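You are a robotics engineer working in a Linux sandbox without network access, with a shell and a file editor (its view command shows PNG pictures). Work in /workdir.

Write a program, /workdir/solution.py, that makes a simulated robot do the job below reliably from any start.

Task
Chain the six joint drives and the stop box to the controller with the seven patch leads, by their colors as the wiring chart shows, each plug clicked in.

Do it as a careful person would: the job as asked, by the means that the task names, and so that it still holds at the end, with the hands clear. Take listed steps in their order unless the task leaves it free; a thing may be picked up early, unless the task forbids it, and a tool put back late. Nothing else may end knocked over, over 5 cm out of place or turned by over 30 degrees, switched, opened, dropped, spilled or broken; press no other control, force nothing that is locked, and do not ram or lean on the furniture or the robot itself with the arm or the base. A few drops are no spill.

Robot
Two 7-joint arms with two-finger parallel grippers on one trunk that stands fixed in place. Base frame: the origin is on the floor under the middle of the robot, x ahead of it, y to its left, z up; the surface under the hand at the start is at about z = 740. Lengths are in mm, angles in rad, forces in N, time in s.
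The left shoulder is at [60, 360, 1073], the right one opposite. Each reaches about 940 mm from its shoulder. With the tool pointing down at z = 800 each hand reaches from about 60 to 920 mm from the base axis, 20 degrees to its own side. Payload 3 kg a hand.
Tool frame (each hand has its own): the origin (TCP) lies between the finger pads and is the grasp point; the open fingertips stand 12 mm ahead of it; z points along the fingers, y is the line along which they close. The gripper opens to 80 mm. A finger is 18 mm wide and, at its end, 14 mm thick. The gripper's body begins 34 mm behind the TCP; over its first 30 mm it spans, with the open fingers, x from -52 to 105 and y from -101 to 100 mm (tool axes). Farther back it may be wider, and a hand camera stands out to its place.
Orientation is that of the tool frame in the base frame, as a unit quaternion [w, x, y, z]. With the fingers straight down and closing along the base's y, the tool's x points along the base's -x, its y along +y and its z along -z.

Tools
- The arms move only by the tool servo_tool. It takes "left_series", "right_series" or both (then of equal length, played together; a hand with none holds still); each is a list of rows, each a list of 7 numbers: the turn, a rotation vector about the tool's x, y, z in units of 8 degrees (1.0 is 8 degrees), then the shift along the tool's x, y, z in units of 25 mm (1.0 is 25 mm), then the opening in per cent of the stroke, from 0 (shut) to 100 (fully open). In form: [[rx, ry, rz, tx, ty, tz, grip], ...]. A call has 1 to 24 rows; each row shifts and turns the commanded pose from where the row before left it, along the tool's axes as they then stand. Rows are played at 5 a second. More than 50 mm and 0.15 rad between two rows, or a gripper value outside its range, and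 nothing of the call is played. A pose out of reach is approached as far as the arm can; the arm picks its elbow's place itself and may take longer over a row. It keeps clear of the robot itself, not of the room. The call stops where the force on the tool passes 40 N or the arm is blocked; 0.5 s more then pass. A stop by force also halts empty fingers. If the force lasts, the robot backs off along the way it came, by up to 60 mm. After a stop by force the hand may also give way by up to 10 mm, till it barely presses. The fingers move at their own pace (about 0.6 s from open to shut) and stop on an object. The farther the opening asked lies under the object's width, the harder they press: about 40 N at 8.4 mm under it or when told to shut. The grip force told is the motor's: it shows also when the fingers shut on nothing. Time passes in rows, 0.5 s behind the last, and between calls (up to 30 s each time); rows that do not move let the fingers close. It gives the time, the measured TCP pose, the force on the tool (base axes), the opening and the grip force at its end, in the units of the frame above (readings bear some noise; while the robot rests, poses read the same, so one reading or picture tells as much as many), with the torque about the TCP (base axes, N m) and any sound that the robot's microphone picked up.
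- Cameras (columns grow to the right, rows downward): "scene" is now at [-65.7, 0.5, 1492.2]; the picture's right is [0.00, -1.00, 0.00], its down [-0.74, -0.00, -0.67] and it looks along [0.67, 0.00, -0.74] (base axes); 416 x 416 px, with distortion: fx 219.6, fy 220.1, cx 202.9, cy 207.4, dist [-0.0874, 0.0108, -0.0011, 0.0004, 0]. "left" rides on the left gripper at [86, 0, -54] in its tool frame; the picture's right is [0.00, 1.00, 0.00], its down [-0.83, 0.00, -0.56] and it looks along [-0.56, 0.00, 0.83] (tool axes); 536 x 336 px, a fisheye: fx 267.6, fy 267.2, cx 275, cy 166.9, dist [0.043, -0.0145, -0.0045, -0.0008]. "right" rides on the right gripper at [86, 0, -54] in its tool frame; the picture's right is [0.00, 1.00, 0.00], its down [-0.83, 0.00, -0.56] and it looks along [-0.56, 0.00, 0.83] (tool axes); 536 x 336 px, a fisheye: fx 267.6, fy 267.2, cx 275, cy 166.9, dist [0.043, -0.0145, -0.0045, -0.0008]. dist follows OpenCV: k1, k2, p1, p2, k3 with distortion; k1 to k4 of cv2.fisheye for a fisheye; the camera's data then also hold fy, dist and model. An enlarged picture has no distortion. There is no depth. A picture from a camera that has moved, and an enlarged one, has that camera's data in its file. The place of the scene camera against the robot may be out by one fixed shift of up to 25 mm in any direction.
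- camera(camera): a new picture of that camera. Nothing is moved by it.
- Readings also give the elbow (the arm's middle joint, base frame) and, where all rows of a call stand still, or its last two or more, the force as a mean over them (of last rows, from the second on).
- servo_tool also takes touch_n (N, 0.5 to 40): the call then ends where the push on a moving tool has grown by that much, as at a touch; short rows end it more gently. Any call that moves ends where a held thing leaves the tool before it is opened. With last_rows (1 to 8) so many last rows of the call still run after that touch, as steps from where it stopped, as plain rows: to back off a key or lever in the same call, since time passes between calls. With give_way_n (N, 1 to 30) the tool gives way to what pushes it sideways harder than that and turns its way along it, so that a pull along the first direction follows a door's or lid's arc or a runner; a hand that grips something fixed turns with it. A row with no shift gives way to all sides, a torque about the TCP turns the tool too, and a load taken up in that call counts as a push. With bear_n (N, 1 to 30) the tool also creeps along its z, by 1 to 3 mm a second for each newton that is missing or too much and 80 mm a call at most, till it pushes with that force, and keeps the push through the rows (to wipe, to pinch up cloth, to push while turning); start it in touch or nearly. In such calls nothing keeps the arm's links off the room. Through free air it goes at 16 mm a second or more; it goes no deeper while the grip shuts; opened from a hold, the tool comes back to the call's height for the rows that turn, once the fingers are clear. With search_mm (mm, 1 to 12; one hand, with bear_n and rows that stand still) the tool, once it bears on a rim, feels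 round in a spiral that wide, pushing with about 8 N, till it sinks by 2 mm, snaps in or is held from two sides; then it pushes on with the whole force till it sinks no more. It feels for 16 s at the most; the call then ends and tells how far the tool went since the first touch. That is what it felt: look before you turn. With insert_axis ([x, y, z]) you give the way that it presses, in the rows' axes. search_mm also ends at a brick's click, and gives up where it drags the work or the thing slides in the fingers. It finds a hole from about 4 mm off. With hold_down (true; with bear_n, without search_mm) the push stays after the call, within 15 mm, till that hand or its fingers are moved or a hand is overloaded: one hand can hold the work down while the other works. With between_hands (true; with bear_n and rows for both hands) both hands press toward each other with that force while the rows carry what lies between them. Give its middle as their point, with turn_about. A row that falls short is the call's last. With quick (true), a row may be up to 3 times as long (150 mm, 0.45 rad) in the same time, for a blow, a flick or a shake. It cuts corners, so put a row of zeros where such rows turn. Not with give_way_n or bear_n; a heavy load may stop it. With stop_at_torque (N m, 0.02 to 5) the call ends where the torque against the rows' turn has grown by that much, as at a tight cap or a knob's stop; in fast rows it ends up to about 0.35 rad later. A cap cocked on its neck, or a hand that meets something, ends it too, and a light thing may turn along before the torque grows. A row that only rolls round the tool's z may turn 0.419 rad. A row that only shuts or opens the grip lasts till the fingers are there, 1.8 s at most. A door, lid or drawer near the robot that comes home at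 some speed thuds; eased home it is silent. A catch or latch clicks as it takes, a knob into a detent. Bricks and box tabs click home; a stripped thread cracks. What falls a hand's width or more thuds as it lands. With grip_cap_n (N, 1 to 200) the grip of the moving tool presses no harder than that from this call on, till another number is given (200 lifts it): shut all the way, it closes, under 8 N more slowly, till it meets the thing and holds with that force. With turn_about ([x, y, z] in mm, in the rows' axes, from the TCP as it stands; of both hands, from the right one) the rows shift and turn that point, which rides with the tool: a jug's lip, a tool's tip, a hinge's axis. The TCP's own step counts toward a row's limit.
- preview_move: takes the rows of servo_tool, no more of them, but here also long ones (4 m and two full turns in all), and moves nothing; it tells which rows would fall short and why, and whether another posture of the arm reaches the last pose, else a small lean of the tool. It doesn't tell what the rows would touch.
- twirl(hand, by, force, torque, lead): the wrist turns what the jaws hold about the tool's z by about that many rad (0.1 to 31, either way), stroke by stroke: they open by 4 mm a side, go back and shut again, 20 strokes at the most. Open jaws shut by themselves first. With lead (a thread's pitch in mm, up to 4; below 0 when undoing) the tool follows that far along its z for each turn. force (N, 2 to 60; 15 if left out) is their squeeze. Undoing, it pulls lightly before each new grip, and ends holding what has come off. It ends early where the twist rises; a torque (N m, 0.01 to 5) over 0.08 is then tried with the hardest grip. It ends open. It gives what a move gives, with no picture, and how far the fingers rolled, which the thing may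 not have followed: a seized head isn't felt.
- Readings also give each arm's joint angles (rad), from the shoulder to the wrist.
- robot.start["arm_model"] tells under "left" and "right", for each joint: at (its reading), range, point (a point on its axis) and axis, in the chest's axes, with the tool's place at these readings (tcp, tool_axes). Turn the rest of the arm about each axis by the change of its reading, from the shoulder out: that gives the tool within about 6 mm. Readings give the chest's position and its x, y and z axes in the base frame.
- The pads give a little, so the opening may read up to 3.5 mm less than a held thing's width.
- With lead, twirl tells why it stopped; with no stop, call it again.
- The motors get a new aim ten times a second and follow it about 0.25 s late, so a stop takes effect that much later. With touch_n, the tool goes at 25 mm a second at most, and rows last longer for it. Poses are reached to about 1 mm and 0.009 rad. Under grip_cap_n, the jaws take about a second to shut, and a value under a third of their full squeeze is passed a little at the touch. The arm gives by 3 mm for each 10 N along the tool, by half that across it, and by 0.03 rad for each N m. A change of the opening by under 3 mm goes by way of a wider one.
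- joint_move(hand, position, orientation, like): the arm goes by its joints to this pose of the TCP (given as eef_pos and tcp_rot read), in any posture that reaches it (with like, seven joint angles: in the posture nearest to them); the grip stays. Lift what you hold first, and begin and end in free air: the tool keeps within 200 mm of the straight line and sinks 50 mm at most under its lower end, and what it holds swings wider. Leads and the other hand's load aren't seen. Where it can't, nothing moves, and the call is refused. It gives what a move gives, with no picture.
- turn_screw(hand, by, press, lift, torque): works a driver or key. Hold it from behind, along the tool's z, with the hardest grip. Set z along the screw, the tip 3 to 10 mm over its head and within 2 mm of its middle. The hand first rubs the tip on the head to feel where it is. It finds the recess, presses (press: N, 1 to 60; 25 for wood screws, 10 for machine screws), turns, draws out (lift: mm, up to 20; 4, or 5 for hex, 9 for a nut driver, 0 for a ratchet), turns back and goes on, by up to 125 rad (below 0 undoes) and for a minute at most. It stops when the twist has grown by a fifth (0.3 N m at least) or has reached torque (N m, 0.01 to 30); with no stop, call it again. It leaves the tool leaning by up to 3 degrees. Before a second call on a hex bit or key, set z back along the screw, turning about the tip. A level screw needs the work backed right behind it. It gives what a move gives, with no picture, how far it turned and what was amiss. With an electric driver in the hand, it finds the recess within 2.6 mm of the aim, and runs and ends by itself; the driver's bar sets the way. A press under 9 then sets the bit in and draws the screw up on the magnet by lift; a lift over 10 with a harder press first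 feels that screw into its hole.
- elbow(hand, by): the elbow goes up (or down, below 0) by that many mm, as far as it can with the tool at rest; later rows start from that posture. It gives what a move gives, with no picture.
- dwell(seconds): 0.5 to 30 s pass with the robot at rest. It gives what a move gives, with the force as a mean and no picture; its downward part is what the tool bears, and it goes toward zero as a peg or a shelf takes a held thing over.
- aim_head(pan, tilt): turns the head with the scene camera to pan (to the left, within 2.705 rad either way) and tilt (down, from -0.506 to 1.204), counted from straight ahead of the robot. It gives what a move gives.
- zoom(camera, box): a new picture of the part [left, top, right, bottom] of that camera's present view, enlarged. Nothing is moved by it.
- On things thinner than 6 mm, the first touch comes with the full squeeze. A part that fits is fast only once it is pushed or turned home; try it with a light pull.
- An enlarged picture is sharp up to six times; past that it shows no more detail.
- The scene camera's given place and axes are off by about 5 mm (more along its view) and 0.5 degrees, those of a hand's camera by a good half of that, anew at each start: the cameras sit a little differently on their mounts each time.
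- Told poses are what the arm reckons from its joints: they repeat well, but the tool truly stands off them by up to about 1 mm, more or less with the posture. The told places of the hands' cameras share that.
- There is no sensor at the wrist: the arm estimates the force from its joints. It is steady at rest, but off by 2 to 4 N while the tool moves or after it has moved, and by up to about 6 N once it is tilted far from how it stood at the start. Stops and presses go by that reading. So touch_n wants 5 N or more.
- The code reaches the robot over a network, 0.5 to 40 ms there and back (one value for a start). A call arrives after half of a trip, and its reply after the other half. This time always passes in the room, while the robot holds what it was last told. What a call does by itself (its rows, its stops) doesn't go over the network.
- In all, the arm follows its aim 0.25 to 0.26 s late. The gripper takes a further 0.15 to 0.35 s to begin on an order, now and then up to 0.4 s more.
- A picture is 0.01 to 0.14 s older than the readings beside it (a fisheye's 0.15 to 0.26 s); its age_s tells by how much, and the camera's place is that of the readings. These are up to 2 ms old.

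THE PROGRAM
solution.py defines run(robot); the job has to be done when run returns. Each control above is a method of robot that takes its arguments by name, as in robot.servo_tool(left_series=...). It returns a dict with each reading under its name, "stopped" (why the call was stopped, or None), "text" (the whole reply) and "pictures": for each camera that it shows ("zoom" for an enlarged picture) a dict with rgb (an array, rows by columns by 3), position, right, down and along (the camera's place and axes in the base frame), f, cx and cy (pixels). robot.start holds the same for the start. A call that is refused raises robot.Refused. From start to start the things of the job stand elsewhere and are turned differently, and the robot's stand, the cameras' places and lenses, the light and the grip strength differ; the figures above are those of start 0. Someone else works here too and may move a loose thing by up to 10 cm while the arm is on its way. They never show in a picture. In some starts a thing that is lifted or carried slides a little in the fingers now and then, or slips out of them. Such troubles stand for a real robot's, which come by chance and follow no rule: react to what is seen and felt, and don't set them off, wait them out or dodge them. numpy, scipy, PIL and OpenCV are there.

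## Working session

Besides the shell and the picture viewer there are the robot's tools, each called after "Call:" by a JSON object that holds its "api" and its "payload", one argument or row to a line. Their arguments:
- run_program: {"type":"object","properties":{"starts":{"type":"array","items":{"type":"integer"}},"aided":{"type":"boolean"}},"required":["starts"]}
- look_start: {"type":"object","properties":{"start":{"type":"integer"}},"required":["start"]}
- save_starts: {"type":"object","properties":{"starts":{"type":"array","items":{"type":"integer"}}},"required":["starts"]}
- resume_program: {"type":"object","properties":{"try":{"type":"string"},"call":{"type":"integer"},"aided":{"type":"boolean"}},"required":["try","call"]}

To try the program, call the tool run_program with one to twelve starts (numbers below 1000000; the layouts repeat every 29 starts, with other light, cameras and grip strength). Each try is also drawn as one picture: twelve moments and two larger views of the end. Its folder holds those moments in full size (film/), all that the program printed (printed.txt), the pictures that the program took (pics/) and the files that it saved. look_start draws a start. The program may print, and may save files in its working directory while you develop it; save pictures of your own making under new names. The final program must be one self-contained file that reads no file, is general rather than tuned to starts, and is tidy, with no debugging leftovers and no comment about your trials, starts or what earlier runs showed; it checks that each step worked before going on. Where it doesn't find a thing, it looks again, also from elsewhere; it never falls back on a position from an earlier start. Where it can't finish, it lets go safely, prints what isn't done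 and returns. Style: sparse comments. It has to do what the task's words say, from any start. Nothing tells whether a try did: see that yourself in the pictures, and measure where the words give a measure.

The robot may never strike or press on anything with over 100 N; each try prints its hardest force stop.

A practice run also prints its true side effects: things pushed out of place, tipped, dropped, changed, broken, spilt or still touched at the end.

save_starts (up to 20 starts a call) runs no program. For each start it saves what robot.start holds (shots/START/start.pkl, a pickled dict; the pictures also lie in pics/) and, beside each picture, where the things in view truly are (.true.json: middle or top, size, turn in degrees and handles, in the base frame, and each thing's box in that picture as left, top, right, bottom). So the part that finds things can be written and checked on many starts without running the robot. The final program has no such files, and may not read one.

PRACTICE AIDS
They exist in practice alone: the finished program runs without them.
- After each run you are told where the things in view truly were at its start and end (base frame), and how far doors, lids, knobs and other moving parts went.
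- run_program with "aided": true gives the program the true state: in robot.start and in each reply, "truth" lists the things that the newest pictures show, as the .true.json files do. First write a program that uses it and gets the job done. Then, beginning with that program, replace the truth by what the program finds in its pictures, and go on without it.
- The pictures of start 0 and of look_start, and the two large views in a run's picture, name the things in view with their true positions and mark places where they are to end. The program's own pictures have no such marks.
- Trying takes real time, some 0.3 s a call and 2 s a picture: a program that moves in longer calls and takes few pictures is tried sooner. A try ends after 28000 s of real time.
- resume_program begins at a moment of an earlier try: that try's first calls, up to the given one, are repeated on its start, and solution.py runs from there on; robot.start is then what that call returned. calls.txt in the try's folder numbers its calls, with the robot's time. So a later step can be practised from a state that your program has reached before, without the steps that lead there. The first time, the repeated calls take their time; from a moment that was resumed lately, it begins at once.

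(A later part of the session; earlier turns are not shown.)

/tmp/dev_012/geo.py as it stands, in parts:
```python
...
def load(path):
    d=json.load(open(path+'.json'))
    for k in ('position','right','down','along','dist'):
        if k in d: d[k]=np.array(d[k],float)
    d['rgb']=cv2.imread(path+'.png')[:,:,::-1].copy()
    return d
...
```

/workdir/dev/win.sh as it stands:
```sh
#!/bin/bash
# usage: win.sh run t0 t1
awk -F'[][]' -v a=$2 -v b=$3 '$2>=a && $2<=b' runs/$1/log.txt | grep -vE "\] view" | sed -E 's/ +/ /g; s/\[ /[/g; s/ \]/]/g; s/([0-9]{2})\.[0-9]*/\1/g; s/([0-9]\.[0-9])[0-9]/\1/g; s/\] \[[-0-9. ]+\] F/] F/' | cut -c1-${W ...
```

```bash
cd /workdir; W=170 dev/win.sh 014_start43 440 640 | grep -v "opening" | head -70
```

```text
[443] left at [540 500 1130] err [-1.9 0.6 1.5] F [3.3 0.2 -0.2] w 79 j [0.1 -0.3 -0.3 2.4 -0.3 0.7 -2.6] 
[447] right at [483 -63 861] err [0.5 -0.0 -0.8] F [-0.1 1.8 -2.1] w 34 j [0.6 0.2 -0.0 2.4 -0.9 0.2 -1.5] 
[447] fit 52 q 1.0 world [564 -58 746] ypr [-5.9 -1.8 0.2]
[447] grip plan 0.0 [561 -57 756] 34 cable False yaw -6.1 lean 22 room 2.5
[448] right at [561 -57 778] err [0.1 -0.0 -1.0] F [0.9 0.6 -1.4] w 34 j [0.6 0.5 -0.1 2.1 -0.9 0.1 -1.5] 
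[450] right at [561 -57 756] err [1.1 0.1 -0.4] F [1.3 1.8 -1.] w 34 j [0.6 0.6 -0.1 2.1 -1.0 0.1 -1.5] 
[454] right at [561 -57 951] err [0.8 0.1 -0.3] F [-0.1 1.6 -1.6] w 15 j [0.4 0.1 0.1 2.2 -0.5 0.4 -1.9] 
[456] right at [684 -301 951] err [1.6 0.0 -0.5] F [0.2 2.3 -2.1] w 15 j [0.0 0.2 0.0 2.1 -0.1 0.3 -2.9] 
[459] right at [684 -302 802] err [1.3 0.2 -0.2] F [0.3 1.2 -1.8] w 15 j [0.1 0.6 -0.0 2.1 -0.1 0.0 -2.8] 
[459] fit 53 q 0.9 world [687 -302 794] ypr [0.1 0.3 -0.0]
[459] held [-0.9 0. 8.3] lean 20 room 2.3
[460] right at [704 -302 800] err [1.2 0.0 -0.6] F [-0.1 1.6 -2.5] w 15 j [0.0 0.6 -0.0 2.0 -0.1 0.0 -2.8] 
[461] right at [712 -302 800] err [0.9 0.3 -0.5] F [0.8 2.7 -2.] w 15 j [0.0 0.6 -0.0 2.0 -0.1 0.1 -2.8] 
[468] PUSH 10 reached [0.1 -0.1 0.6] heard snap went [[5.3, -0.5, 0.1]] it sank and bears again, or is held fro F [-5.7 2.1 0.2] w 15
[470] right at [714 -302 846] err [0.8 -0.1 -1.] F [0.1 1.5 -2.5] w 28 j [0.0 0.5 0.0 2.0 -0.2 0.1 -2.9] 
[472] right at [638 -363 846] err [0.5 0.0 0.1] F [0.8 0.3 -1.1] w 36 j [0.0 0.4 -0.1 2.4 -0.2 -0.2 -2.8] 
[472] fit 54 q 0.9 world [724 -363 751] ypr [-14 19 1.0]
[472] second 11 plug [-19 -61 -40] -14 cost 18 tcp [-29 -522 -34] yaw 15
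[474] right at [709 -360 783] err [1.0 -0.2 -0.0] F [0.2 -1.1 -2.7] w 36 j [-0.2 0.8 0.0 2.0 -0.5 -0.4 -3.0] 
[475] right at [714 -360 761] err [0.3 -0.2 0.3] F [0.2 0. -1.5] w 36 j [-0.2 0.8 0.0 2.0 -0.5 -0.4 -3.0] 
[478] right at [714 -360 757] err [-0.5 -0.7 2.8] F [-5.6 -1.2 3.2] w 16 j [-0.2 0.8 0.0 2.0 -0.5 -0.5 -3.0] 
[480] right at [682 -360 759] err [1.1 -0.1 0.6] F [1.7 0.3 -3.] w 15 j [-0.2 0.8 0.0 2.1 -0.4 -0.5 -3.0] 
[482] right at [673 -348 805] err [1.1 -0.4 0.2] F [0.5 -1.3 -2.8] w 15 j [0.0 0.6 0. 2.2 0.0 -0.5 -3.1] 
[482] fit 55 q 0.9 world [688 -349 790] ypr [0.0 7.3 -0.3]
[482] held [0.3 0.0 21] lean 49 room 10
[484] right at [690 -348 806] err [-8.1 -0.0 3.6] F [0.2 -0.3 -1.8] w 15 j [0.0 0.6 -0. 2.2 0.0 -0.5 -3.1] 
[484] TROUBLE the right hand did not arrive (out of reach)
[485] right at [685 -363 769] err [-3.0 14 40] F [0.6 -0.2 -1.9] w 15 j [0.0 0.6 -0.0 2.2 0.0 -0.5 -3.1] 
[487] right at [667 -348 870] err [0.3 -0.2 -0.6] F [1.2 -0.3 -2.2] w 27 j [0.0 0.5 -0.0 2.3 0.0 -0.5 -3.1] 
[490] right at [523 -297 1126] err [0.9 -1.4 0.3] F [-0.3 1.0 -1.5] w 80 j [0.9 -0.6 -0.7 2.4 -0.6 0.8 -2.5] 
[492] right untwist [524 -299 1127] [0.2 -0.4 -0.0 2.5 -0.1 0.7 -2.9] None
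[495] left at [524 112 1126] err [-0.4 0.2 7.0] F [2.6 0.6 -1.9] w 79 j [0.5 -0.2 0.0 2.3 -0.2 0.8 -2.4] 
[495] survey 57 y2?(-19,-488,34) y2(-185,-482,-0) over: []
[495] PARK yellow right [-81 -541 -45] -111 17
[501] right at [612 -399 861] err [-1.2 -0.3 -0.1] F [1.2 1.2 -1.7] w 34 j [2.0 -0.5 -2.2 2.3 -0.7 0.1 -3.3] 
[501] TROUBLE the yellow lead is no longer where it was
[503] left at [424 22 1126] err [-0.4 0.2 9.8] F [1.1 0.5 -0.0] w 79 j [0.6 -0.3 0.2 2.3 -0.2 0.8 -2.2] 
[503] TROUBLE the left hand did not arrive (out of reach)
[505] left at [544 22 1126] err [0.5 0.1 -0.1] F [1.3 -0.3 -0.1] w 79 j [0.5 -0.0 0.1 2.0 -0.3 0.8 -2.3] 
[507] right at [543 -387 1126] err [-0.4 0.2 -0.1] F [0.5 1.2 -1.5] w 79 j [0.8 -0.6 -0.8 2.4 -0.6 0.8 -2.7] 
[509] right untwist [543 -387 1126] [0.2 -0.4 -0.3 2.4 -0.1 0.7 -3.0] None
[509] survey 60 y2(-185,-482,2) y1?(-18,-487,36) over: []
[513] left at [540 500 1130] err [0.1 0.5 -1.4] F [2.5 2.9 -0.7] w 79 j [0.1 -0.3 -0.3 2.4 -0.3 0.7 -2.6] 
[516] right at [638 -363 846] err [-0.7 -0.5 0.3] F [0.8 0.2 -3.3] w 35 j [-0.0 0.4 0.0 2.4 0.1 -0.2 -3.2] 
[516] fit 61 q 1.0 world [723 -326 750] ypr [36 14 0.7]
[516] second 11 plug [-20 -24 -41] 36 cost 20 tcp [-29 -495 -34] yaw 15
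[518] right at [709 -333 782] err [-2.6 -1.1 15] F [-10 -1.9 27] w 35 j [-0.3 0.7 0.2 2.1 -0.3 -0.4 -3.2] 
[518] TROUBLE the right hand did not arrive (out of reach)
[522] right at [691 -334 857] err [2.8 1.8 -15] F [0.3 0.2 -2.7] w 48 j [-0.3 0.6 0.2 2.2 -0.3 -0.4 -3.2] 
[526] right at [403 -297 1126] err [0.0 -0.7 0.5] F [-0.1 0.9 -0.9] w 79 j [-2.2 1.0 2.6 2.7 -0.7 1.1 -2.3] 
[533] right untwist [404 -298 1127] [0.2 -0.9 -0.0 2.8 -0.1 0.8 -2.8] None
[536] left at [404 112 1126] err [-0.1 -0.2 -0.3] F [1.4 0.0 -0.3] w 79 j [0.5 -0.5 0.1 2.5 -0.1 0.8 -2.3] 
[536] survey 63 y2(-184,-482,-0) over: []
[541] right at [638 -363 846] err [0.0 1.2 -0.3] F [0.7 -0.3 -2.8] w 36 j [-0.0 0.4 0.1 2.4 0.2 -0.2 -3.3] 
[541] fit 64 q 1.0 world [722 -326 750] ypr [27 15 1.8]
[541] second 11 plug [-21 -24 -41] 27 cost 16 tcp [-31 -493 -34] yaw 15
[543] right at [706 -331 782] err [-0.1 0.9 7.6] F [-4.6 -1.1 13] w 35 j [-0.2 0.8 0.2 2.1 -0.2 -0.4 -3.2] 
[543] TROUBLE the right hand did not arrive (out of reach)
[546] right at [691 -330 850] err [0.9 1.0 -8.4] F [0. -0.1 -2.] w 49 j [-0.2 0.6 0.2 2.2 -0.3 -0.4 -3.2] 
[548] left at [474 67 1126] err [0.5 0.4 -0.4] F [0.9 -0.0 -1.] w 79 j [0.4 -0.3 0.1 2.3 -0.2 0.8 -2.3] 
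[552] right at [473 -342 1126] err [0.8 -1.6 1.5] F [-0.5 0.9 -1.5] w 80 j [-2.3 0.8 2.4 2.6 -0.6 0.9 -2.5] 
[557] right untwist [474 -344 1128] [0.1 -0.6 -0.1 2.6 -0.1 0.7 -3.0] None
[557] survey 66 y2?(-39,-444,180) y2(-184,-482,1) over: []
[557] PARK yellow right [-39 -444 -45] 179 7.0
[561] left at [540 500 1130] err [-0.1 0.7 -1.2] F [1.4 1.8 -1.5] w 79 j [0.1 -0.3 -0.3 2.4 -0.3 0.7 -2.6] 
[564] right at [630 -295 861] err [-0.3 -0.2 -0.2] F [0.9 1.7 -2.0] w 33 j [0.2 0.3 -0.1 2.3 -0.1 0.0 -2.8] 
[564] TROUBLE the yellow lead is no longer where it was
[567] right at [523 -297 1126] err [-0.2 0.5 -0.1] F [0.4 0.6 -0.8] w 79 j [0.2 -0.4 -0.0 2.5 -0.1 0.7 -2.9] 
[570] left at [524 112 1126] err [0.5 -0.2 -0.2] F [1.7 1.7 -0.5] w 79 j [0.4 -0.2 0.0 2.3 -0.2 0.7 -2.4] 
[570] survey 69 y2(-25,-450,1) y2(-185,-481,1) over: []
```

```bash
cd /workdir; grep -E "survey|PARK|TROUBLE|  to" runs/014_start51/log.txt | sed -E 's/ +/ /g; s/([0-9])\.[0-9]+/\1/g' | cut -c1-170 | head -70; ls runs/014_start51/ | grep survey | tr '\n' ' '
```

```text
[ 28] survey 8 y2(-169,24,17) b2(-179,-96,-28) y2(-53,-154,-17) r2(-55,-272,0) b2(-174,-386,19) y2(-87,-479,2) b2(-140,-598,-32) over: []
[ 28] PARK yellow left [-168 23 -45. ] 17 0
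[ 38] to [-230. -197 -45. ]
[ 54] survey 11 b2(-178,-98,-25) y2(-52,-155,-18) y2(-228,-195,2) r2(-55,-272,0) b2(-174,-386,20) y2(-87,-479,2) b2(-140,-598,-32) over: []
[ 108] survey 17 b2(-179,-97,-25) y2(-53,-154,-18) y2(-229,-195,2) b2(-174,-386,19) y2(-87,-479,2) b2(-139,-598,-32) over: []
[ 108] PARK yellow left [ -69 -201 -45. ] -18 2
[ 122] to [-305. -365 -45. ]
[ 138] survey 20 b2(-179,-98,-25) y2(-228,-195,2) y2(-314,-301,13) b2(-174,-386,19) y2(-87,-479,2) b2(-140,-598,-32) over: []
[ 196] survey 26 b2(-179,-98,-25) y2(-229,-195,1) y2(-314,-300,12) y2(-87,-479,2) b2(-140,-598,-32) over: []
[ 255] survey 32 b2(-179,-98,-25) y2(-228,-195,2) y2(-314,-300,12) y2(-87,-479,2) over: []
[ 255] PARK blue left [-230 -71 -45. ] -28 cable 22
[ 267] to [-185. -81 -45. ]
[ 278] survey 34 b1?(-177,-95,17) y2(-228,-195,2) y2(-314,-300,12) y2(-88,-479,2) over: []
[ 278] PARK blue left [-177 -94 -45. ] 17 20
[ 288] TROUBLE the fingers met something on their way down
[ 296] survey 37 b2?(-233,-84,-2) y2(-229,-196,2) y2(-314,-300,13) y2(-88,-479,2) over: []
[ 296] PARK blue left [-232 -84 -45. ] -2 1
[ 304] TROUBLE the blue lead is no longer where it was
[ 309] survey 40 b1?(-177,-95,17) y2(-228,-195,2) y2(-318,-301,12) y2(-87,-479,3) over: []
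[ 309] PARK blue left [-232 -115 -45. ] -158 cable 22
[ 321] to [-185. -91 -45. ]
[ 333] survey 42 b2?(-189,-74,1) y2(-228,-195,3) y2(-318,-301,11) y2(-88,-480,3) over: []
[ 333] PARK blue left [-248 -74 -45. ] -0 cable 22
[ 345] to [-185. -72 -45. ]
[ 356] survey 44 b1?(-177,-79,20) y2(-228,-195,3) y2(-318,-301,12) y2(-87,-479,3) over: []
[ 356] PARK blue left [-176 -78 -45. ] 20 20
[ 364] TROUBLE the fingers met something on their way down
[ 370] survey 47 b1?(-176,-80,19) y2(-229,-196,3) y2(-314,-301,13) y2(-87,-480,3) over: []
[ 370] PARK blue left [-231 -103 -45. ] -155 cable 22
[ 382] to [-185. -78 -45. ]
[ 393] survey 49 b1?(-186,-84,-2) y2(-229,-195,3) y2(-313,-301,13) y2(-87,-480,3) over: []
[ 393] PARK blue left [-186 -84 -45. ] -2 20
[ 402] TROUBLE the fingers met something on their way down
[ 409] survey 52 b1H(-190,-75,-4) y2(-228,-195,2) y2(-313,-300,13) y2(-88,-480,2) over: []
[ 409] PARK blue left [-252 -86. -45. ] 0 cable 23
[ 423] to [-185. -65. -45.]
[ 437] survey 54 b1?(-179,-64,-9) y2(-228,-195,2) y2(-313,-300,14) y2(-88,-480,1) over: []
[ 437] PARK blue left [-178 -63 -45. ] -9 20
[ 441] TROUBLE the blue lead is no longer where it was
[ 445] survey 57 b1?(-180,-77,1) y2(-228,-195,2) y2(-314,-300,13) y2(-87,-479,2) over: []
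[ 445] PARK blue left [-266 -49 -45. ] 1 cable 25
[ 456] to [-185. -99 -45. ]
[ 468] survey 59 b1H(-192,-82,20) y2(-228,-195,2) y2(-314,-301,13) y2(-87,-480,1) over: []
[ 468] PARK blue left [-255 -103 -45. ] 19 cable 23
[ 479] to [-185. -101. -45.]
[ 490] survey 61 b1?(-275,-150,-147) y2(-228,-195,2) y2(-314,-300,13) y2(-87,-480,2) over: []
[ 490] PARK blue left [-275 -150 -45. ] -146 2
[ 497] TROUBLE the blue lead is no longer where it was
[ 503] survey 64 b2?(-270,-150,-134) y2(-229,-195,2) y2(-313,-300,12) y2(-87,-479,2) over: []
[ 503] PARK blue left [-220 -125 -45. ] 13 cable 24
[ 517] to [-185. -94 -45. ]
[ 541] survey 66 b1?(-214,-99,-14) y2(-229,-195,2) y2(-314,-300,13) y2(-88,-480,1) over: []
[ 541] PARK blue left [-214 -98 -45. ] -14 20
[ 548] TROUBLE the blue lead is no longer where it was
[ 553] survey 69 b1?(-267,-96,-176) y2(-228,-195,3) y2(-318,-301,11) y2(-87,-480,2) over: []
[ 553] PARK blue left [-267 -95 -45. ] -176 1
[ 569] TROUBLE the fingers met something on their way down
survey008.png survey011.png survey017.png survey020.png survey026.png survey032.png survey034.png survey037.png survey040.png survey042.png survey044.png survey047.png survey049.png survey052.png survey054.png survey057.png survey059.png survey061.png survey064.png survey066.png survey069.png 
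```

```bash
cd /workdir; ls runs/014_start51/pics | head -100 | tr '\n' ' '; cat dev/mont.py; python3 - <<'E'
import pickle
v=pickle.load(open('runs/014_start51/views.pkl','rb'))
print([(x['n'],x['arm'][0],round(x['clock'])) for x in v if x['n']>=30])
E
```

```text
000_left.json 000_left.png 000_right.json 000_right.png 000_scene.json 000_scene.png 009_zoom.json 009_zoom.png 011_zoom.json 011_zoom.png 013_zoom.json 013_zoom.png 016_zoom.json 016_zoom.png 017_left.json 017_left.png 018_right.json 018_right.png 024_zoom.json 024_zoom.png 025_zoom.json 025_zoom.png 028_zoom.json 028_zoom.png 049_zoom.json 049_zoom.png 050_zoom.json 050_zoom.png 056_zoom.json 056_zoom.png 065_zoom.json 065_zoom.png 075_zoom.json 075_zoom.png 084_zoom.json 084_zoom.png 097_zoom.json 097_zoom.png 098_zoom.json 098_zoom.png 104_zoom.json 104_zoom.png 123_zoom.json 123_zoom.png 124_zoom.json 124_zoom.png 130_zoom.json 130_zoom.png 139_zoom.json 139_zoom.png 147_zoom.json 147_zoom.png 156_zoom.json 156_zoom.png 167_zoom.json 167_zoom.png 168_zoom.json 168_zoom.png 174_zoom.json 174_zoom.png 183_zoom.json 183_zoom.png 191_zoom.json 191_zoom.png 200_zoom.json 200_zoom.png 211_zoom.json 211_zoom.png 212_zoom.json 212_zoom.png 229_zoom.json 229_zoom.png 230_zoom.json 230_zoom.png 235_zoom.json 235_zoom.png 245_zoom.json 245_zoom.png 246_zoom.json 246_zoom.png 251_zoom.json 251_zoom.png 257_zoom.json 257_zoom.png 258_zoom.json 258_zoom.png 275_zoom.json 275_zoom.png 276_zoom.json 276_zoom.png 292_zoom.json 292_zoom.png 293_zoom.json 293_zoom.png 296_zoom.json 296_zoom.png 306_zoom.json 306_zoom.png 307_zoom.json 307_zoom.png import sys, cv2, numpy as np, os
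def mont(files, cols, size, out):
    ims=[]
    for f in files:
        im=cv2.imread(f); k=size/max(im.shape[:2])
        im=cv2.resize(im,None,fx=k,fy=k,interpolation=cv2.INTER_CUBIC if k>1 else cv2.INTER_AREA)
        cv2.putText(im,os.path.basename(f)[:-4],(4,14),0,0.45,(0,0,255),1)
        ims.append(im)
    H=max(i.shape[0] for i in ims); W=max(i.shape[1] for i in ims)
    ims=[cv2.copyMakeBorder(i,0,H-i.shape[0],0,W-i.shape[1],0) for i in ims]
    while len(ims)%cols: ims.append(ims[0]*0)
    cv2.imwrite(out,np.vstack([np.hstack(ims[i:i+cols]) for i in range(0,len(ims),cols)]))
if __name__=='__main__':
    mont(sys.argv[3:],int(sys.argv[1]),int(sys.argv[2]),'/tmp/a.png')
[(30, 'l', 240), (31, 'l', 253), (32, 'r', 256), (33, 'l', 278), (34, 'r', 256), (35, 'l', 285), (36, 'l', 294), (37, 'r', 296), (38, 'l', 304), (39, 'l', 307), (40, 'r', 310), (41, 'l', 334), (42, 'r', 310), (43, 'l', 356), (44, 'r', 310), (45, 'l', 360), (46, 'l', 369), (47, 'r', 371), (48, 'l', 394), (49, 'r', 371), (50, 'l', 398), (51, 'l', 407), (52, 'r', 409), (53, 'l', 434), (54, 'r', 437), (55, 'l', 441), (56, 'l', 445), (57, 'r', 443), (58, 'l', 468), (59, 'r', 443), (60, 'l', 491), (61, 'r', 443), (62, 'l', 498), (63, 'l', 500), (64, 'r', 503), (65, 'l', 539), (66, 'r', 542), (67, 'l', 548), (68, 'l', 551), (69, 'r', 553), (70, 'l', 557)]
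```

```bash
cd /workdir/runs/014_start51/pics; python3 - <<'E'
import glob,cv2,numpy as np
fs=sorted(glob.glob('*_zoom.png'))
print(len(fs), fs[-30:])
E
cd /workdir; python3 dev/mont.py 3 480 runs/014_start51/pics/{211,229,235,251,257,275}_zoom.png
```

```text
68 ['275_zoom.png', '276_zoom.png', '292_zoom.png', '293_zoom.png', '296_zoom.png', '306_zoom.png', '307_zoom.png', '323_zoom.png', '324_zoom.png', '327_zoom.png', '337_zoom.png', '338_zoom.png', '358_zoom.png', '359_zoom.png', '362_zoom.png', '367_zoom.png', '368_zoom.png', '384_zoom.png', '385_zoom.png', '401_zoom.png', '402_zoom.png', '407_zoom.png', '413_zoom.png', '414_zoom.png', '436_zoom.png', '437_zoom.png', '442_zoom.png', '447_zoom.png', '448_zoom.png', '452_zoom.png']
```

View /tmp/a.png

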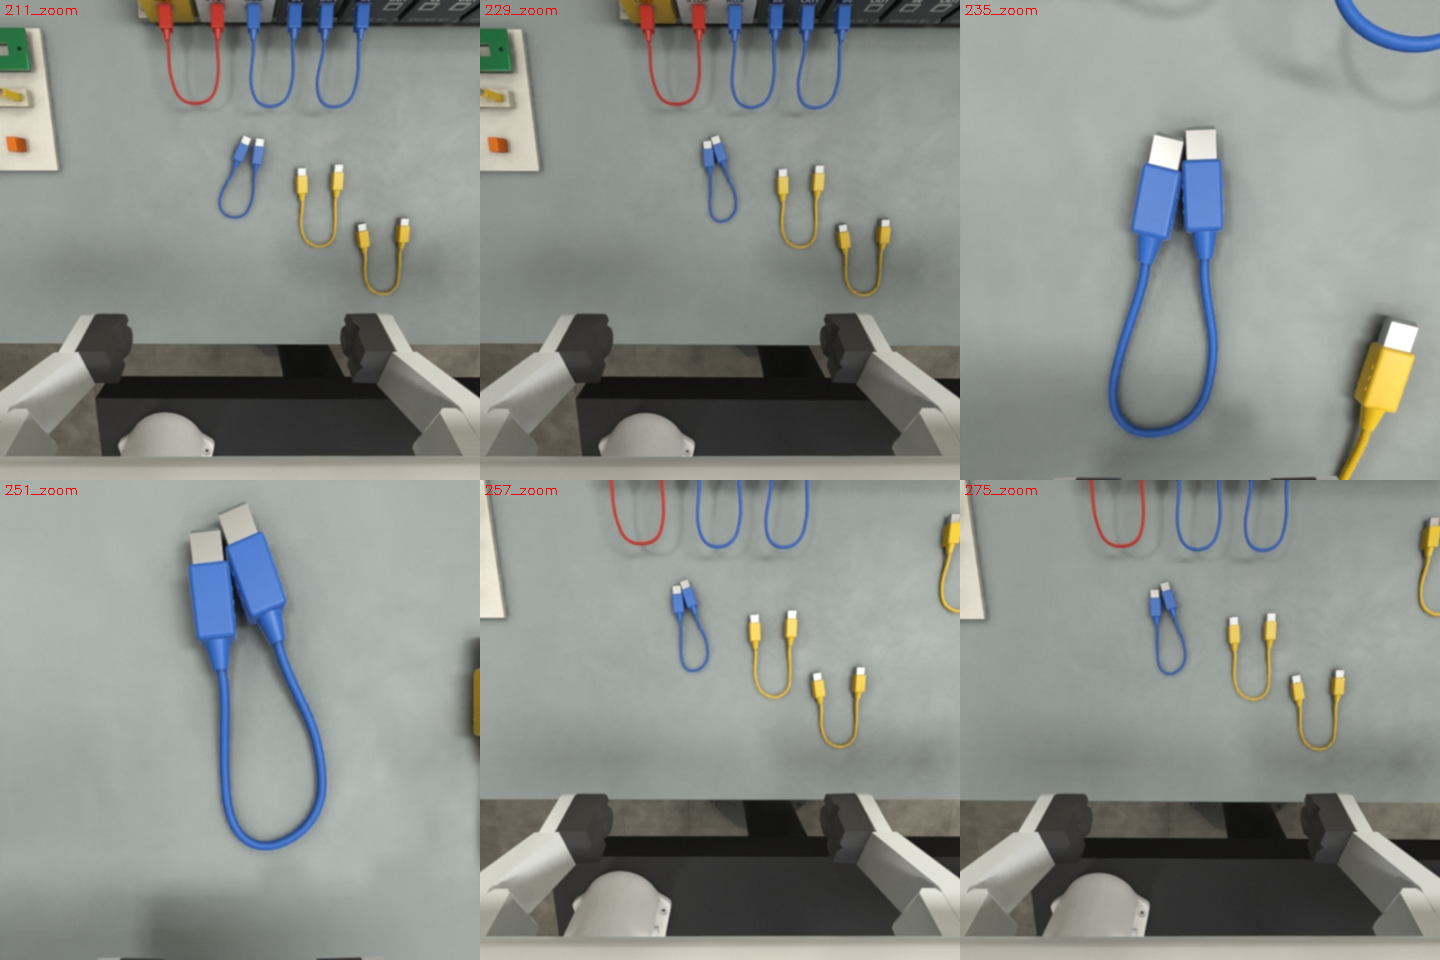

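```bash
cd /workdir; ls shots | tr '\n' ' '; ls shots/22 shots/22/pics; python3 - <<'E'
import json,glob
d=json.load(open(glob.glob('shots/22/pics/*scene*.true.json')[0]))
print(type(d)); 
L=d if isinstance(d,list) else d.get('things',d)
for t in L[:60]:
    if 'plug' in t['name'] or 'lead' in t['name']: print({k:v for k,v in t.items() if k!='box'})
E
```

```text
0 1 10 11 12 13 14 15 16 17 18 19 2 20 21 22 23 24 25 26 27 28 3 4 5 6 7 8 9 shots/22:
pics
start.pkl

shots/22/pics:
000_left.json
000_left.png
000_left.true.json
000_right.json
000_right.png
000_right.true.json
000_scene.json
000_scene.png
000_scene.true.json
<class 'dict'>
{'name': 'red patch lead', 'centre': [673.0, 13.0, 743.0], 'corners': [[646.0, 33.0, 742.0], [646.0, -8.0, 742.0], [718.0, -11.0, 747.0], [717.0, 40.0, 747.0]], 'top_z': 747.0}
{'name': 'red plug', 'centre': [741.0, 40.0, 747.0], 'size': [16.0, 14.0, 52.0], 'yaw': -88.0, 'tilt': 90, 'foot_top_z': [740.0, 754.0]}
{'name': 'red plug', 'centre': [742.0, -10.0, 747.0], 'size': [16.0, 14.0, 52.0], 'yaw': -88.0, 'tilt': 90, 'foot_top_z': [740.0, 754.0]}
{'name': 'blue patch lead', 'centre': [549.0, 224.0, 743.0], 'corners': [[517.0, 216.0, 742.0], [589.0, 194.0, 747.0], [595.0, 227.0, 747.0], [523.0, 250.0, 742.0]], 'top_z': 747.0}
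{'name': 'blue plug', 'centre': [616.0, 216.0, 747.0], 'size': [16.0, 14.0, 52.0], 'yaw': -117.0, 'tilt': 90, 'foot_top_z': [740.0, 754.0]}
{'name': 'blue plug', 'centre': [613.0, 189.0, 747.0], 'size': [16.0, 14.0, 52.0], 'yaw': -101.0, 'tilt': 90, 'foot_top_z': [740.0, 754.0]}
{'name': 'blue patch lead', 'centre': [561.0, -119.0, 743.0], 'corners': [[526.0, -112.0, 742.0], [538.0, -144.0, 742.0], [612.0, -129.0, 747.0], [597.0, -81.0, 747.0]], 'top_z': 747.0}
{'name': 'blue plug', 'centre': [619.0, -74.0, 747.0], 'size': [16.0, 14.0, 52.0], 'yaw': -72.0, 'tilt': 90, 'foot_top_z': [740.0, 754.0]}
{'name': 'blue plug', 'centre': [635.0, -122.0, 747.0], 'size': [16.0, 14.0, 52.0], 'yaw': -72.0, 'tilt': 90, 'foot_top_z': [740.0, 754.0]}
{'name': 'blue patch lead', 'centre': [582.0, -270.0, 743.0], 'corners': [[548.0, -268.0, 742.0], [607.0, -316.0, 747.0], [634.0, -274.0, 747.0], [565.0, -239.0, 742.0]], 'top_z': 747.0}
{'name': 'blue plug', 'centre': [654.0, -287.0, 747.0], 'size': [16.0, 14.0, 52.0], 'yaw': -123.0, 'tilt': 90, 'foot_top_z': [740.0, 754.0]}
{'name': 'blue plug', 'centre': [627.0, -329.0, 747.0], 'size': [16.0, 14.0, 52.0], 'yaw': -122.0, 'tilt': 90, 'foot_top_z': [740.0, 754.0]}
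{'name': 'yellow patch lead', 'centre': [563.0, 293.0, 743.0], 'corners': [[532.0, 302.0, 742.0], [540.0, 263.0, 742.0], [611.0, 282.0, 747.0], [603.0, 329.0, 747.0]], 'top_z': 747.0}
{'name': 'yellow plug', 'centre': [626.0, 336.0, 747.0], 'size': [16.0, 14.0, 52.0], 'yaw': -74.0, 'tilt': 90, 'foot_top_z': [740.0, 754.0]}
{'name': 'yellow plug', 'centre': [634.0, 289.0, 747.0], 'size': [16.0, 14.0, 52.0], 'yaw': -72.0, 'tilt': 90, 'foot_top_z': [740.0, 754.0]}
{'name': 'yellow patch lead', 'centre': [668.0, 155.0, 743.0], 'corners': [[632.0, 148.0, 742.0], [704.0, 117.0, 747.0], [720.0, 166.0, 747.0], [646.0, 180.0, 742.0]], 'top_z': 747.0}
```

```bash
cd /workdir; python3 - <<'E'
import json,glob,numpy as np
seps=[]
for s in range(29):
    d=json.load(open(f'shots/{s}/pics/000_scene.true.json'))
    L=d['things']
    P=[t for t in L if t['name'].endswith(' plug')]
    out=[]
    for a,b in zip(P[::2],P[1::2]):
        sep=np.linalg.norm(np.array(a['centre'])-b['centre']); dy=(a['yaw']-b['yaw']+180)%360-180
        seps.append(sep)
        if sep<45 or sep>56 or abs(dy)>10: out.append(f"{a['name'][0]} {sep:.0f} {dy:.0f} z{a['centre'][2]:.0f},{b['centre'][2]:.0f}")
    print(s,len(P),out)
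print(np.round(np.percentile(seps,[0,2,5,10,25,50,75,90,100])))
E
```

```text
0 10 []
1 10 []
2 10 []
3 10 []
4 10 []
5 10 []
6 10 []
7 10 []
8 10 []
9 10 []
10 10 []
11 10 []
12 10 []
13 10 []
14 10 []
15 10 []
16 10 []
17 10 []
18 10 []
19 10 []
20 10 []
21 10 []
22 10 ['b 27 -16 z747,747']
23 10 []
24 10 ['r 39 -7 z747,747', 'b 18 -169 z754,749']
25 10 []
26 10 []
27 10 ['b 44 -4 z748,747']
28 10 []
[18. 44. 49. 49. 50. 50. 50. 50. 51.]
```

```bash
cd /workdir; grep -h " second " runs/013_*/log.txt runs/014_*/log.txt | sed -E 's/.*plug \[ *([-0-9.]+) +([-0-9.]+) +([-0-9.]+) *\] ([-0-9.]+).*/\1 \2 \4/' | python3 -c "
import sys,numpy as np
a=np.array([[float(x) for x in l.split()] for l in sys.stdin])
print(len(a)); print(np.round(np.percentile(a,[0,1,2,5,10,25,50,75,90,98,100],axis=0).T))"
```

```text
173
[[-67. -57. -51. -45. -43. -40. -38. -36. -29. -20. -19.]
 [-89. -83. -82. -80. -77. -75. -73. -70. -64. -51. -24.]
 [-43. -37. -34. -29. -27. -24. -22. -20. -14.  -1.  36.]]
```

```bash
cd /workdir; cat > dev/x_flip.py <<'E'
import re,glob,sys,numpy as np,collections
cnt=collections.Counter()
for f in sorted(glob.glob(f'runs/{sys.argv[1]}_start*/log.txt')):
    last={}
    for l in open(f):
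        m=re.match(r'\[ *([\d.]+)\] (left|right) (at|untwist|swing) \[([^\]]*)\].*\[([^\]]*)\] *(\S*)\s*$',l)
        if not m: continue
        p=np.array(m[4].split(),float); j=np.array(m[5].split(),float)
        if len(j)!=7: continue
        a=m[2]
        bad=abs(j[0])>1.7
        if a in last and bad and not last[a][2]:
            q=last[a][0]
            kind=('post' if q[2]>1040 else 'carry' if q[2]>930 else 'low')+'->'+('post' if p[2]>1040 else 'carry' if p[2]>930 else 'low')
            cnt[kind]+=1
            if p[2]<1040: print(f[5:16],m[1],a,kind,q.round(),last[a][1][:3].round(1),p.round(),j[:3].round(1))
        last[a]=(p,j,bad)
print(cnt)
E
python3 dev/x_flip.py 014 | cut -c1-150 | tail -40
```

```text
014_start40 320.9 right post->low [ 521. -293. 1127.] [ 0.3 -0.5 -0.1] [ 667. -474.  862.] [ 2.  -0.8 -2.2]
014_start40 494.0 right low->low [434. -67. 862.] [-1.4 -0.3  2.1] [514. -42. 779.] [-2.  -0.6  2.7]
014_start41 311.7 right post->low [ 473. -291. 1127.] [ 0.3 -0.6 -0.1] [ 478. -437.  862.] [ 2.  -0.1 -2.2]
014_start41 369.3 right post->low [ 475. -290. 1127.] [ 0.2 -0.6 -0. ] [ 547. -301.  862.] [ 2.  -0.5 -2.1]
014_start42 198.3 left post->low [ 522.  219. 1127.] [ 0.3 -0.4  0. ] [543. 246. 862.] [ 2.7 -0.3 -2.6]
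014_start43 37.0 right post->low [ 474. -342. 1127.] [ 0.4 -0.7 -0.3] [ 527. -275.  862.] [ 2.5 -0.2 -2.4]
014_start43 501.5 right post->low [ 525. -299. 1127.] [ 0.2 -0.5 -0.1] [ 613. -400.  862.] [ 2.  -0.6 -2.3]
014_start45 257.4 left post->low [ 472.  217. 1127.] [ 0.6 -0.6 -0.2] [485. 240. 862.] [ 1.9 -0.6 -1.9]
014_start47 318.8 right post->low [ 474. -243. 1127.] [ 0.6 -0.6 -0.2] [ 617. -414.  862.] [ 1.9 -0.7 -2.2]
014_start47 474.4 right low->low [ 483. -385.  862.] [ 1.5 -0.5 -1.8] [ 558. -365.  779.] [ 1.9 -0.9 -2.2]
014_start47 484.8 right carry->carry [ 558. -365.  952.] [ 1.4 -0.6 -1.5] [682. -30. 952.] [ 2.8 -0.8 -2. ]
014_start48 277.4 right post->low [ 474. -288. 1127.] [ 0.3 -0.6 -0.1] [ 680. -456.  862.] [ 2.  -0.8 -2.2]
014_start48 345.4 right post->low [ 524. -243. 1127.] [ 0.2 -0.4  0. ] [ 684. -454.  862.] [ 1.8 -1.1 -2. ]
014_start50 33.9 left post->low [ 523.  269. 1127.] [ 0.4 -0.5 -0.2] [573. 294. 862.] [ 2.5 -0.3 -2.5]
014_start50 59.0 left post->low [ 523.  268. 1126.] [ 0.3 -0.4 -0. ] [584. 427. 862.] [ 2.1 -0.4 -2.4]
Counter({'low->post': 13, 'post->low': 12, 'low->low': 2, 'post->post': 1, 'carry->carry': 1})
```

```bash
cd /workdir; W=170 dev/win.sh 014_start43 570 600 | head -20; python3 - <<'E'
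import pickle,glob,json
v=pickle.load(open('runs/014_start43/views.pkl','rb'))
fs=sorted(f for f in glob.glob('runs/014_start43/pics/*.png') if '/000_' not in f)
for x,f in zip(v,fs):
    if 60<=x['n']<=72: print(x['n'],x['arm'],round(x['clock']),f[-12:])
import collections
tall=collections.defaultdict(list)
for s in range(29):
    for cam in ('scene','left','right'):
        for t in json.load(open(f'shots/{s}/pics/000_{cam}.true.json'))['things']:
            z=t.get('top_z') or t.get('foot_top_z',[0,0])[1]
            if z>800: tall[t['name']].append(z)
print({k:(len(v),max(v)) for k,v in tall.items()})
E
```

```text
[570] left at [524 112 1126] err [0.5 -0.2 -0.2] F [1.7 1.7 -0.5] w 79 j [0.4 -0.2 0.0 2.3 -0.2 0.7 -2.4] 
[570] survey 69 y2(-25,-450,1) y2(-185,-481,1) over: []
[570] PARK yellow right [-23 -486 -45] 10 33
[574] right at [638 -326 861] err [-0.1 0.2 -0.9] F [-0.3 1.5 -2.1] w 33 j [0.0 0.3 0.0 2.3 0.2 0.0 -3.4] 
[574] fit 70 q 0.9 world [720 -324 746] ypr [13 -1.6 -1.3]
[574] grip plan 33 [709 -326 756] 24 cable False yaw 13 lean 42 room 2.0
[576] right at [704 -326 778] err [-0.3 0.2 -0.9] F [0.5 -0.7 -2.3] w 23 j [-0.2 0.8 0.2 2.1 -0.1 -0.5 -3.3] pop
[578] right at [709 -326 756] err [-0.7 -0.2 -0.2] F [-0.5 -0.3 -2.4] w 23 j [-0.2 0.8 0.1 2.0 -0.1 -0.5 -3.3] 
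[579] right opening 0 w 15 F [-0.2 -0.2 -2.2] None
[581] right at [684 -326 951] err [-0.5 0.1 -0.7] F [0.1 0.3 -3.] w 15 j [-0.4 0.3 0.4 2.3 -0.4 -0.2 -3.0] 
[581] to [-185 -383 -45]
[584] left at [540 500 1130] err [0.2 0.4 -1.8] F [0.6 0.5 0.2] w 79 j [0.1 -0.3 -0.3 2.4 -0.3 0.7 -2.6] 
[584] PREVIEW right hand would fall short: row 4 (row 4: joint 6 at its end (1 is at the shoulder); short by 9.0 mm and 0.0 rad; another posture of the arm reaches the la
[586] right at [593 -326 991] err [-0.4 -0.4 -0.4] F [1.4 -1.1 -2.3] w 15 j [-1.2 0.0 1.0 2.5 -0.9 -0.2 -2.5] 
[588] right untwist [593 -327 991] [-0.6 0.0 0.4 2.5 -1.1 -0.2 -2.3] None
[591] right at [567 -221 818] err [0.4 0.6 10] F [1.3 -0.2 -1.8] w 15 j [0.9 0.6 -0.6 2.5 0.0 -0.5 -2.6] 
[591] TROUBLE the right hand did not arrive (out of reach)
[592] right at [547 -221 766] err [19 0.4 59] F [1.6 0.4 -2.1] w 15 j [0.9 0.6 -0.6 2.5 0. -0.5 -2.6] 
[593] right opening 28 w 28 F [1.0 -0.1 -2.1] None
[595] right at [552 -220 886] err [-0.3 0.2 -0.7] F [0.8 0.5 -1.7] w 28 j [1.1 0.3 -0.7 2.6 0.0 -0.4 -2.7] 
60 right 510 399_zoom.png
61 right 517 405_zoom.png
62 left 537 414_zoom.png
63 right 534 415_zoom.png
64 right 541 419_zoom.png
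65 left 548 428_zoom.png
66 right 557 429_zoom.png
67 right 565 434_zoom.png
68 left 570 440_zoom.png
69 right 567 441_zoom.png
70 right 574 444_zoom.png
71 left 608 464_zoom.png
72 right 604 465_zoom.png
{}
```

View /workdir/shots/22/pics/000_scene.png

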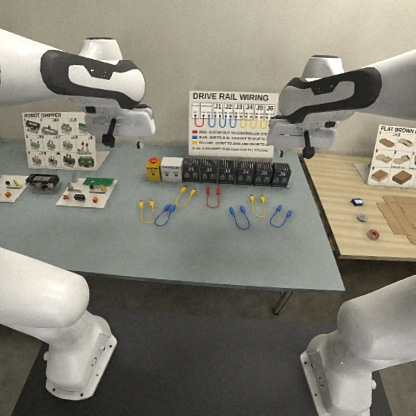

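```bash
cd /workdir; python3 dev/mont.py 3 420 runs/014_start43/pics/{405,419,429,434,441,444}_zoom.png
```

```text
(no output)
```

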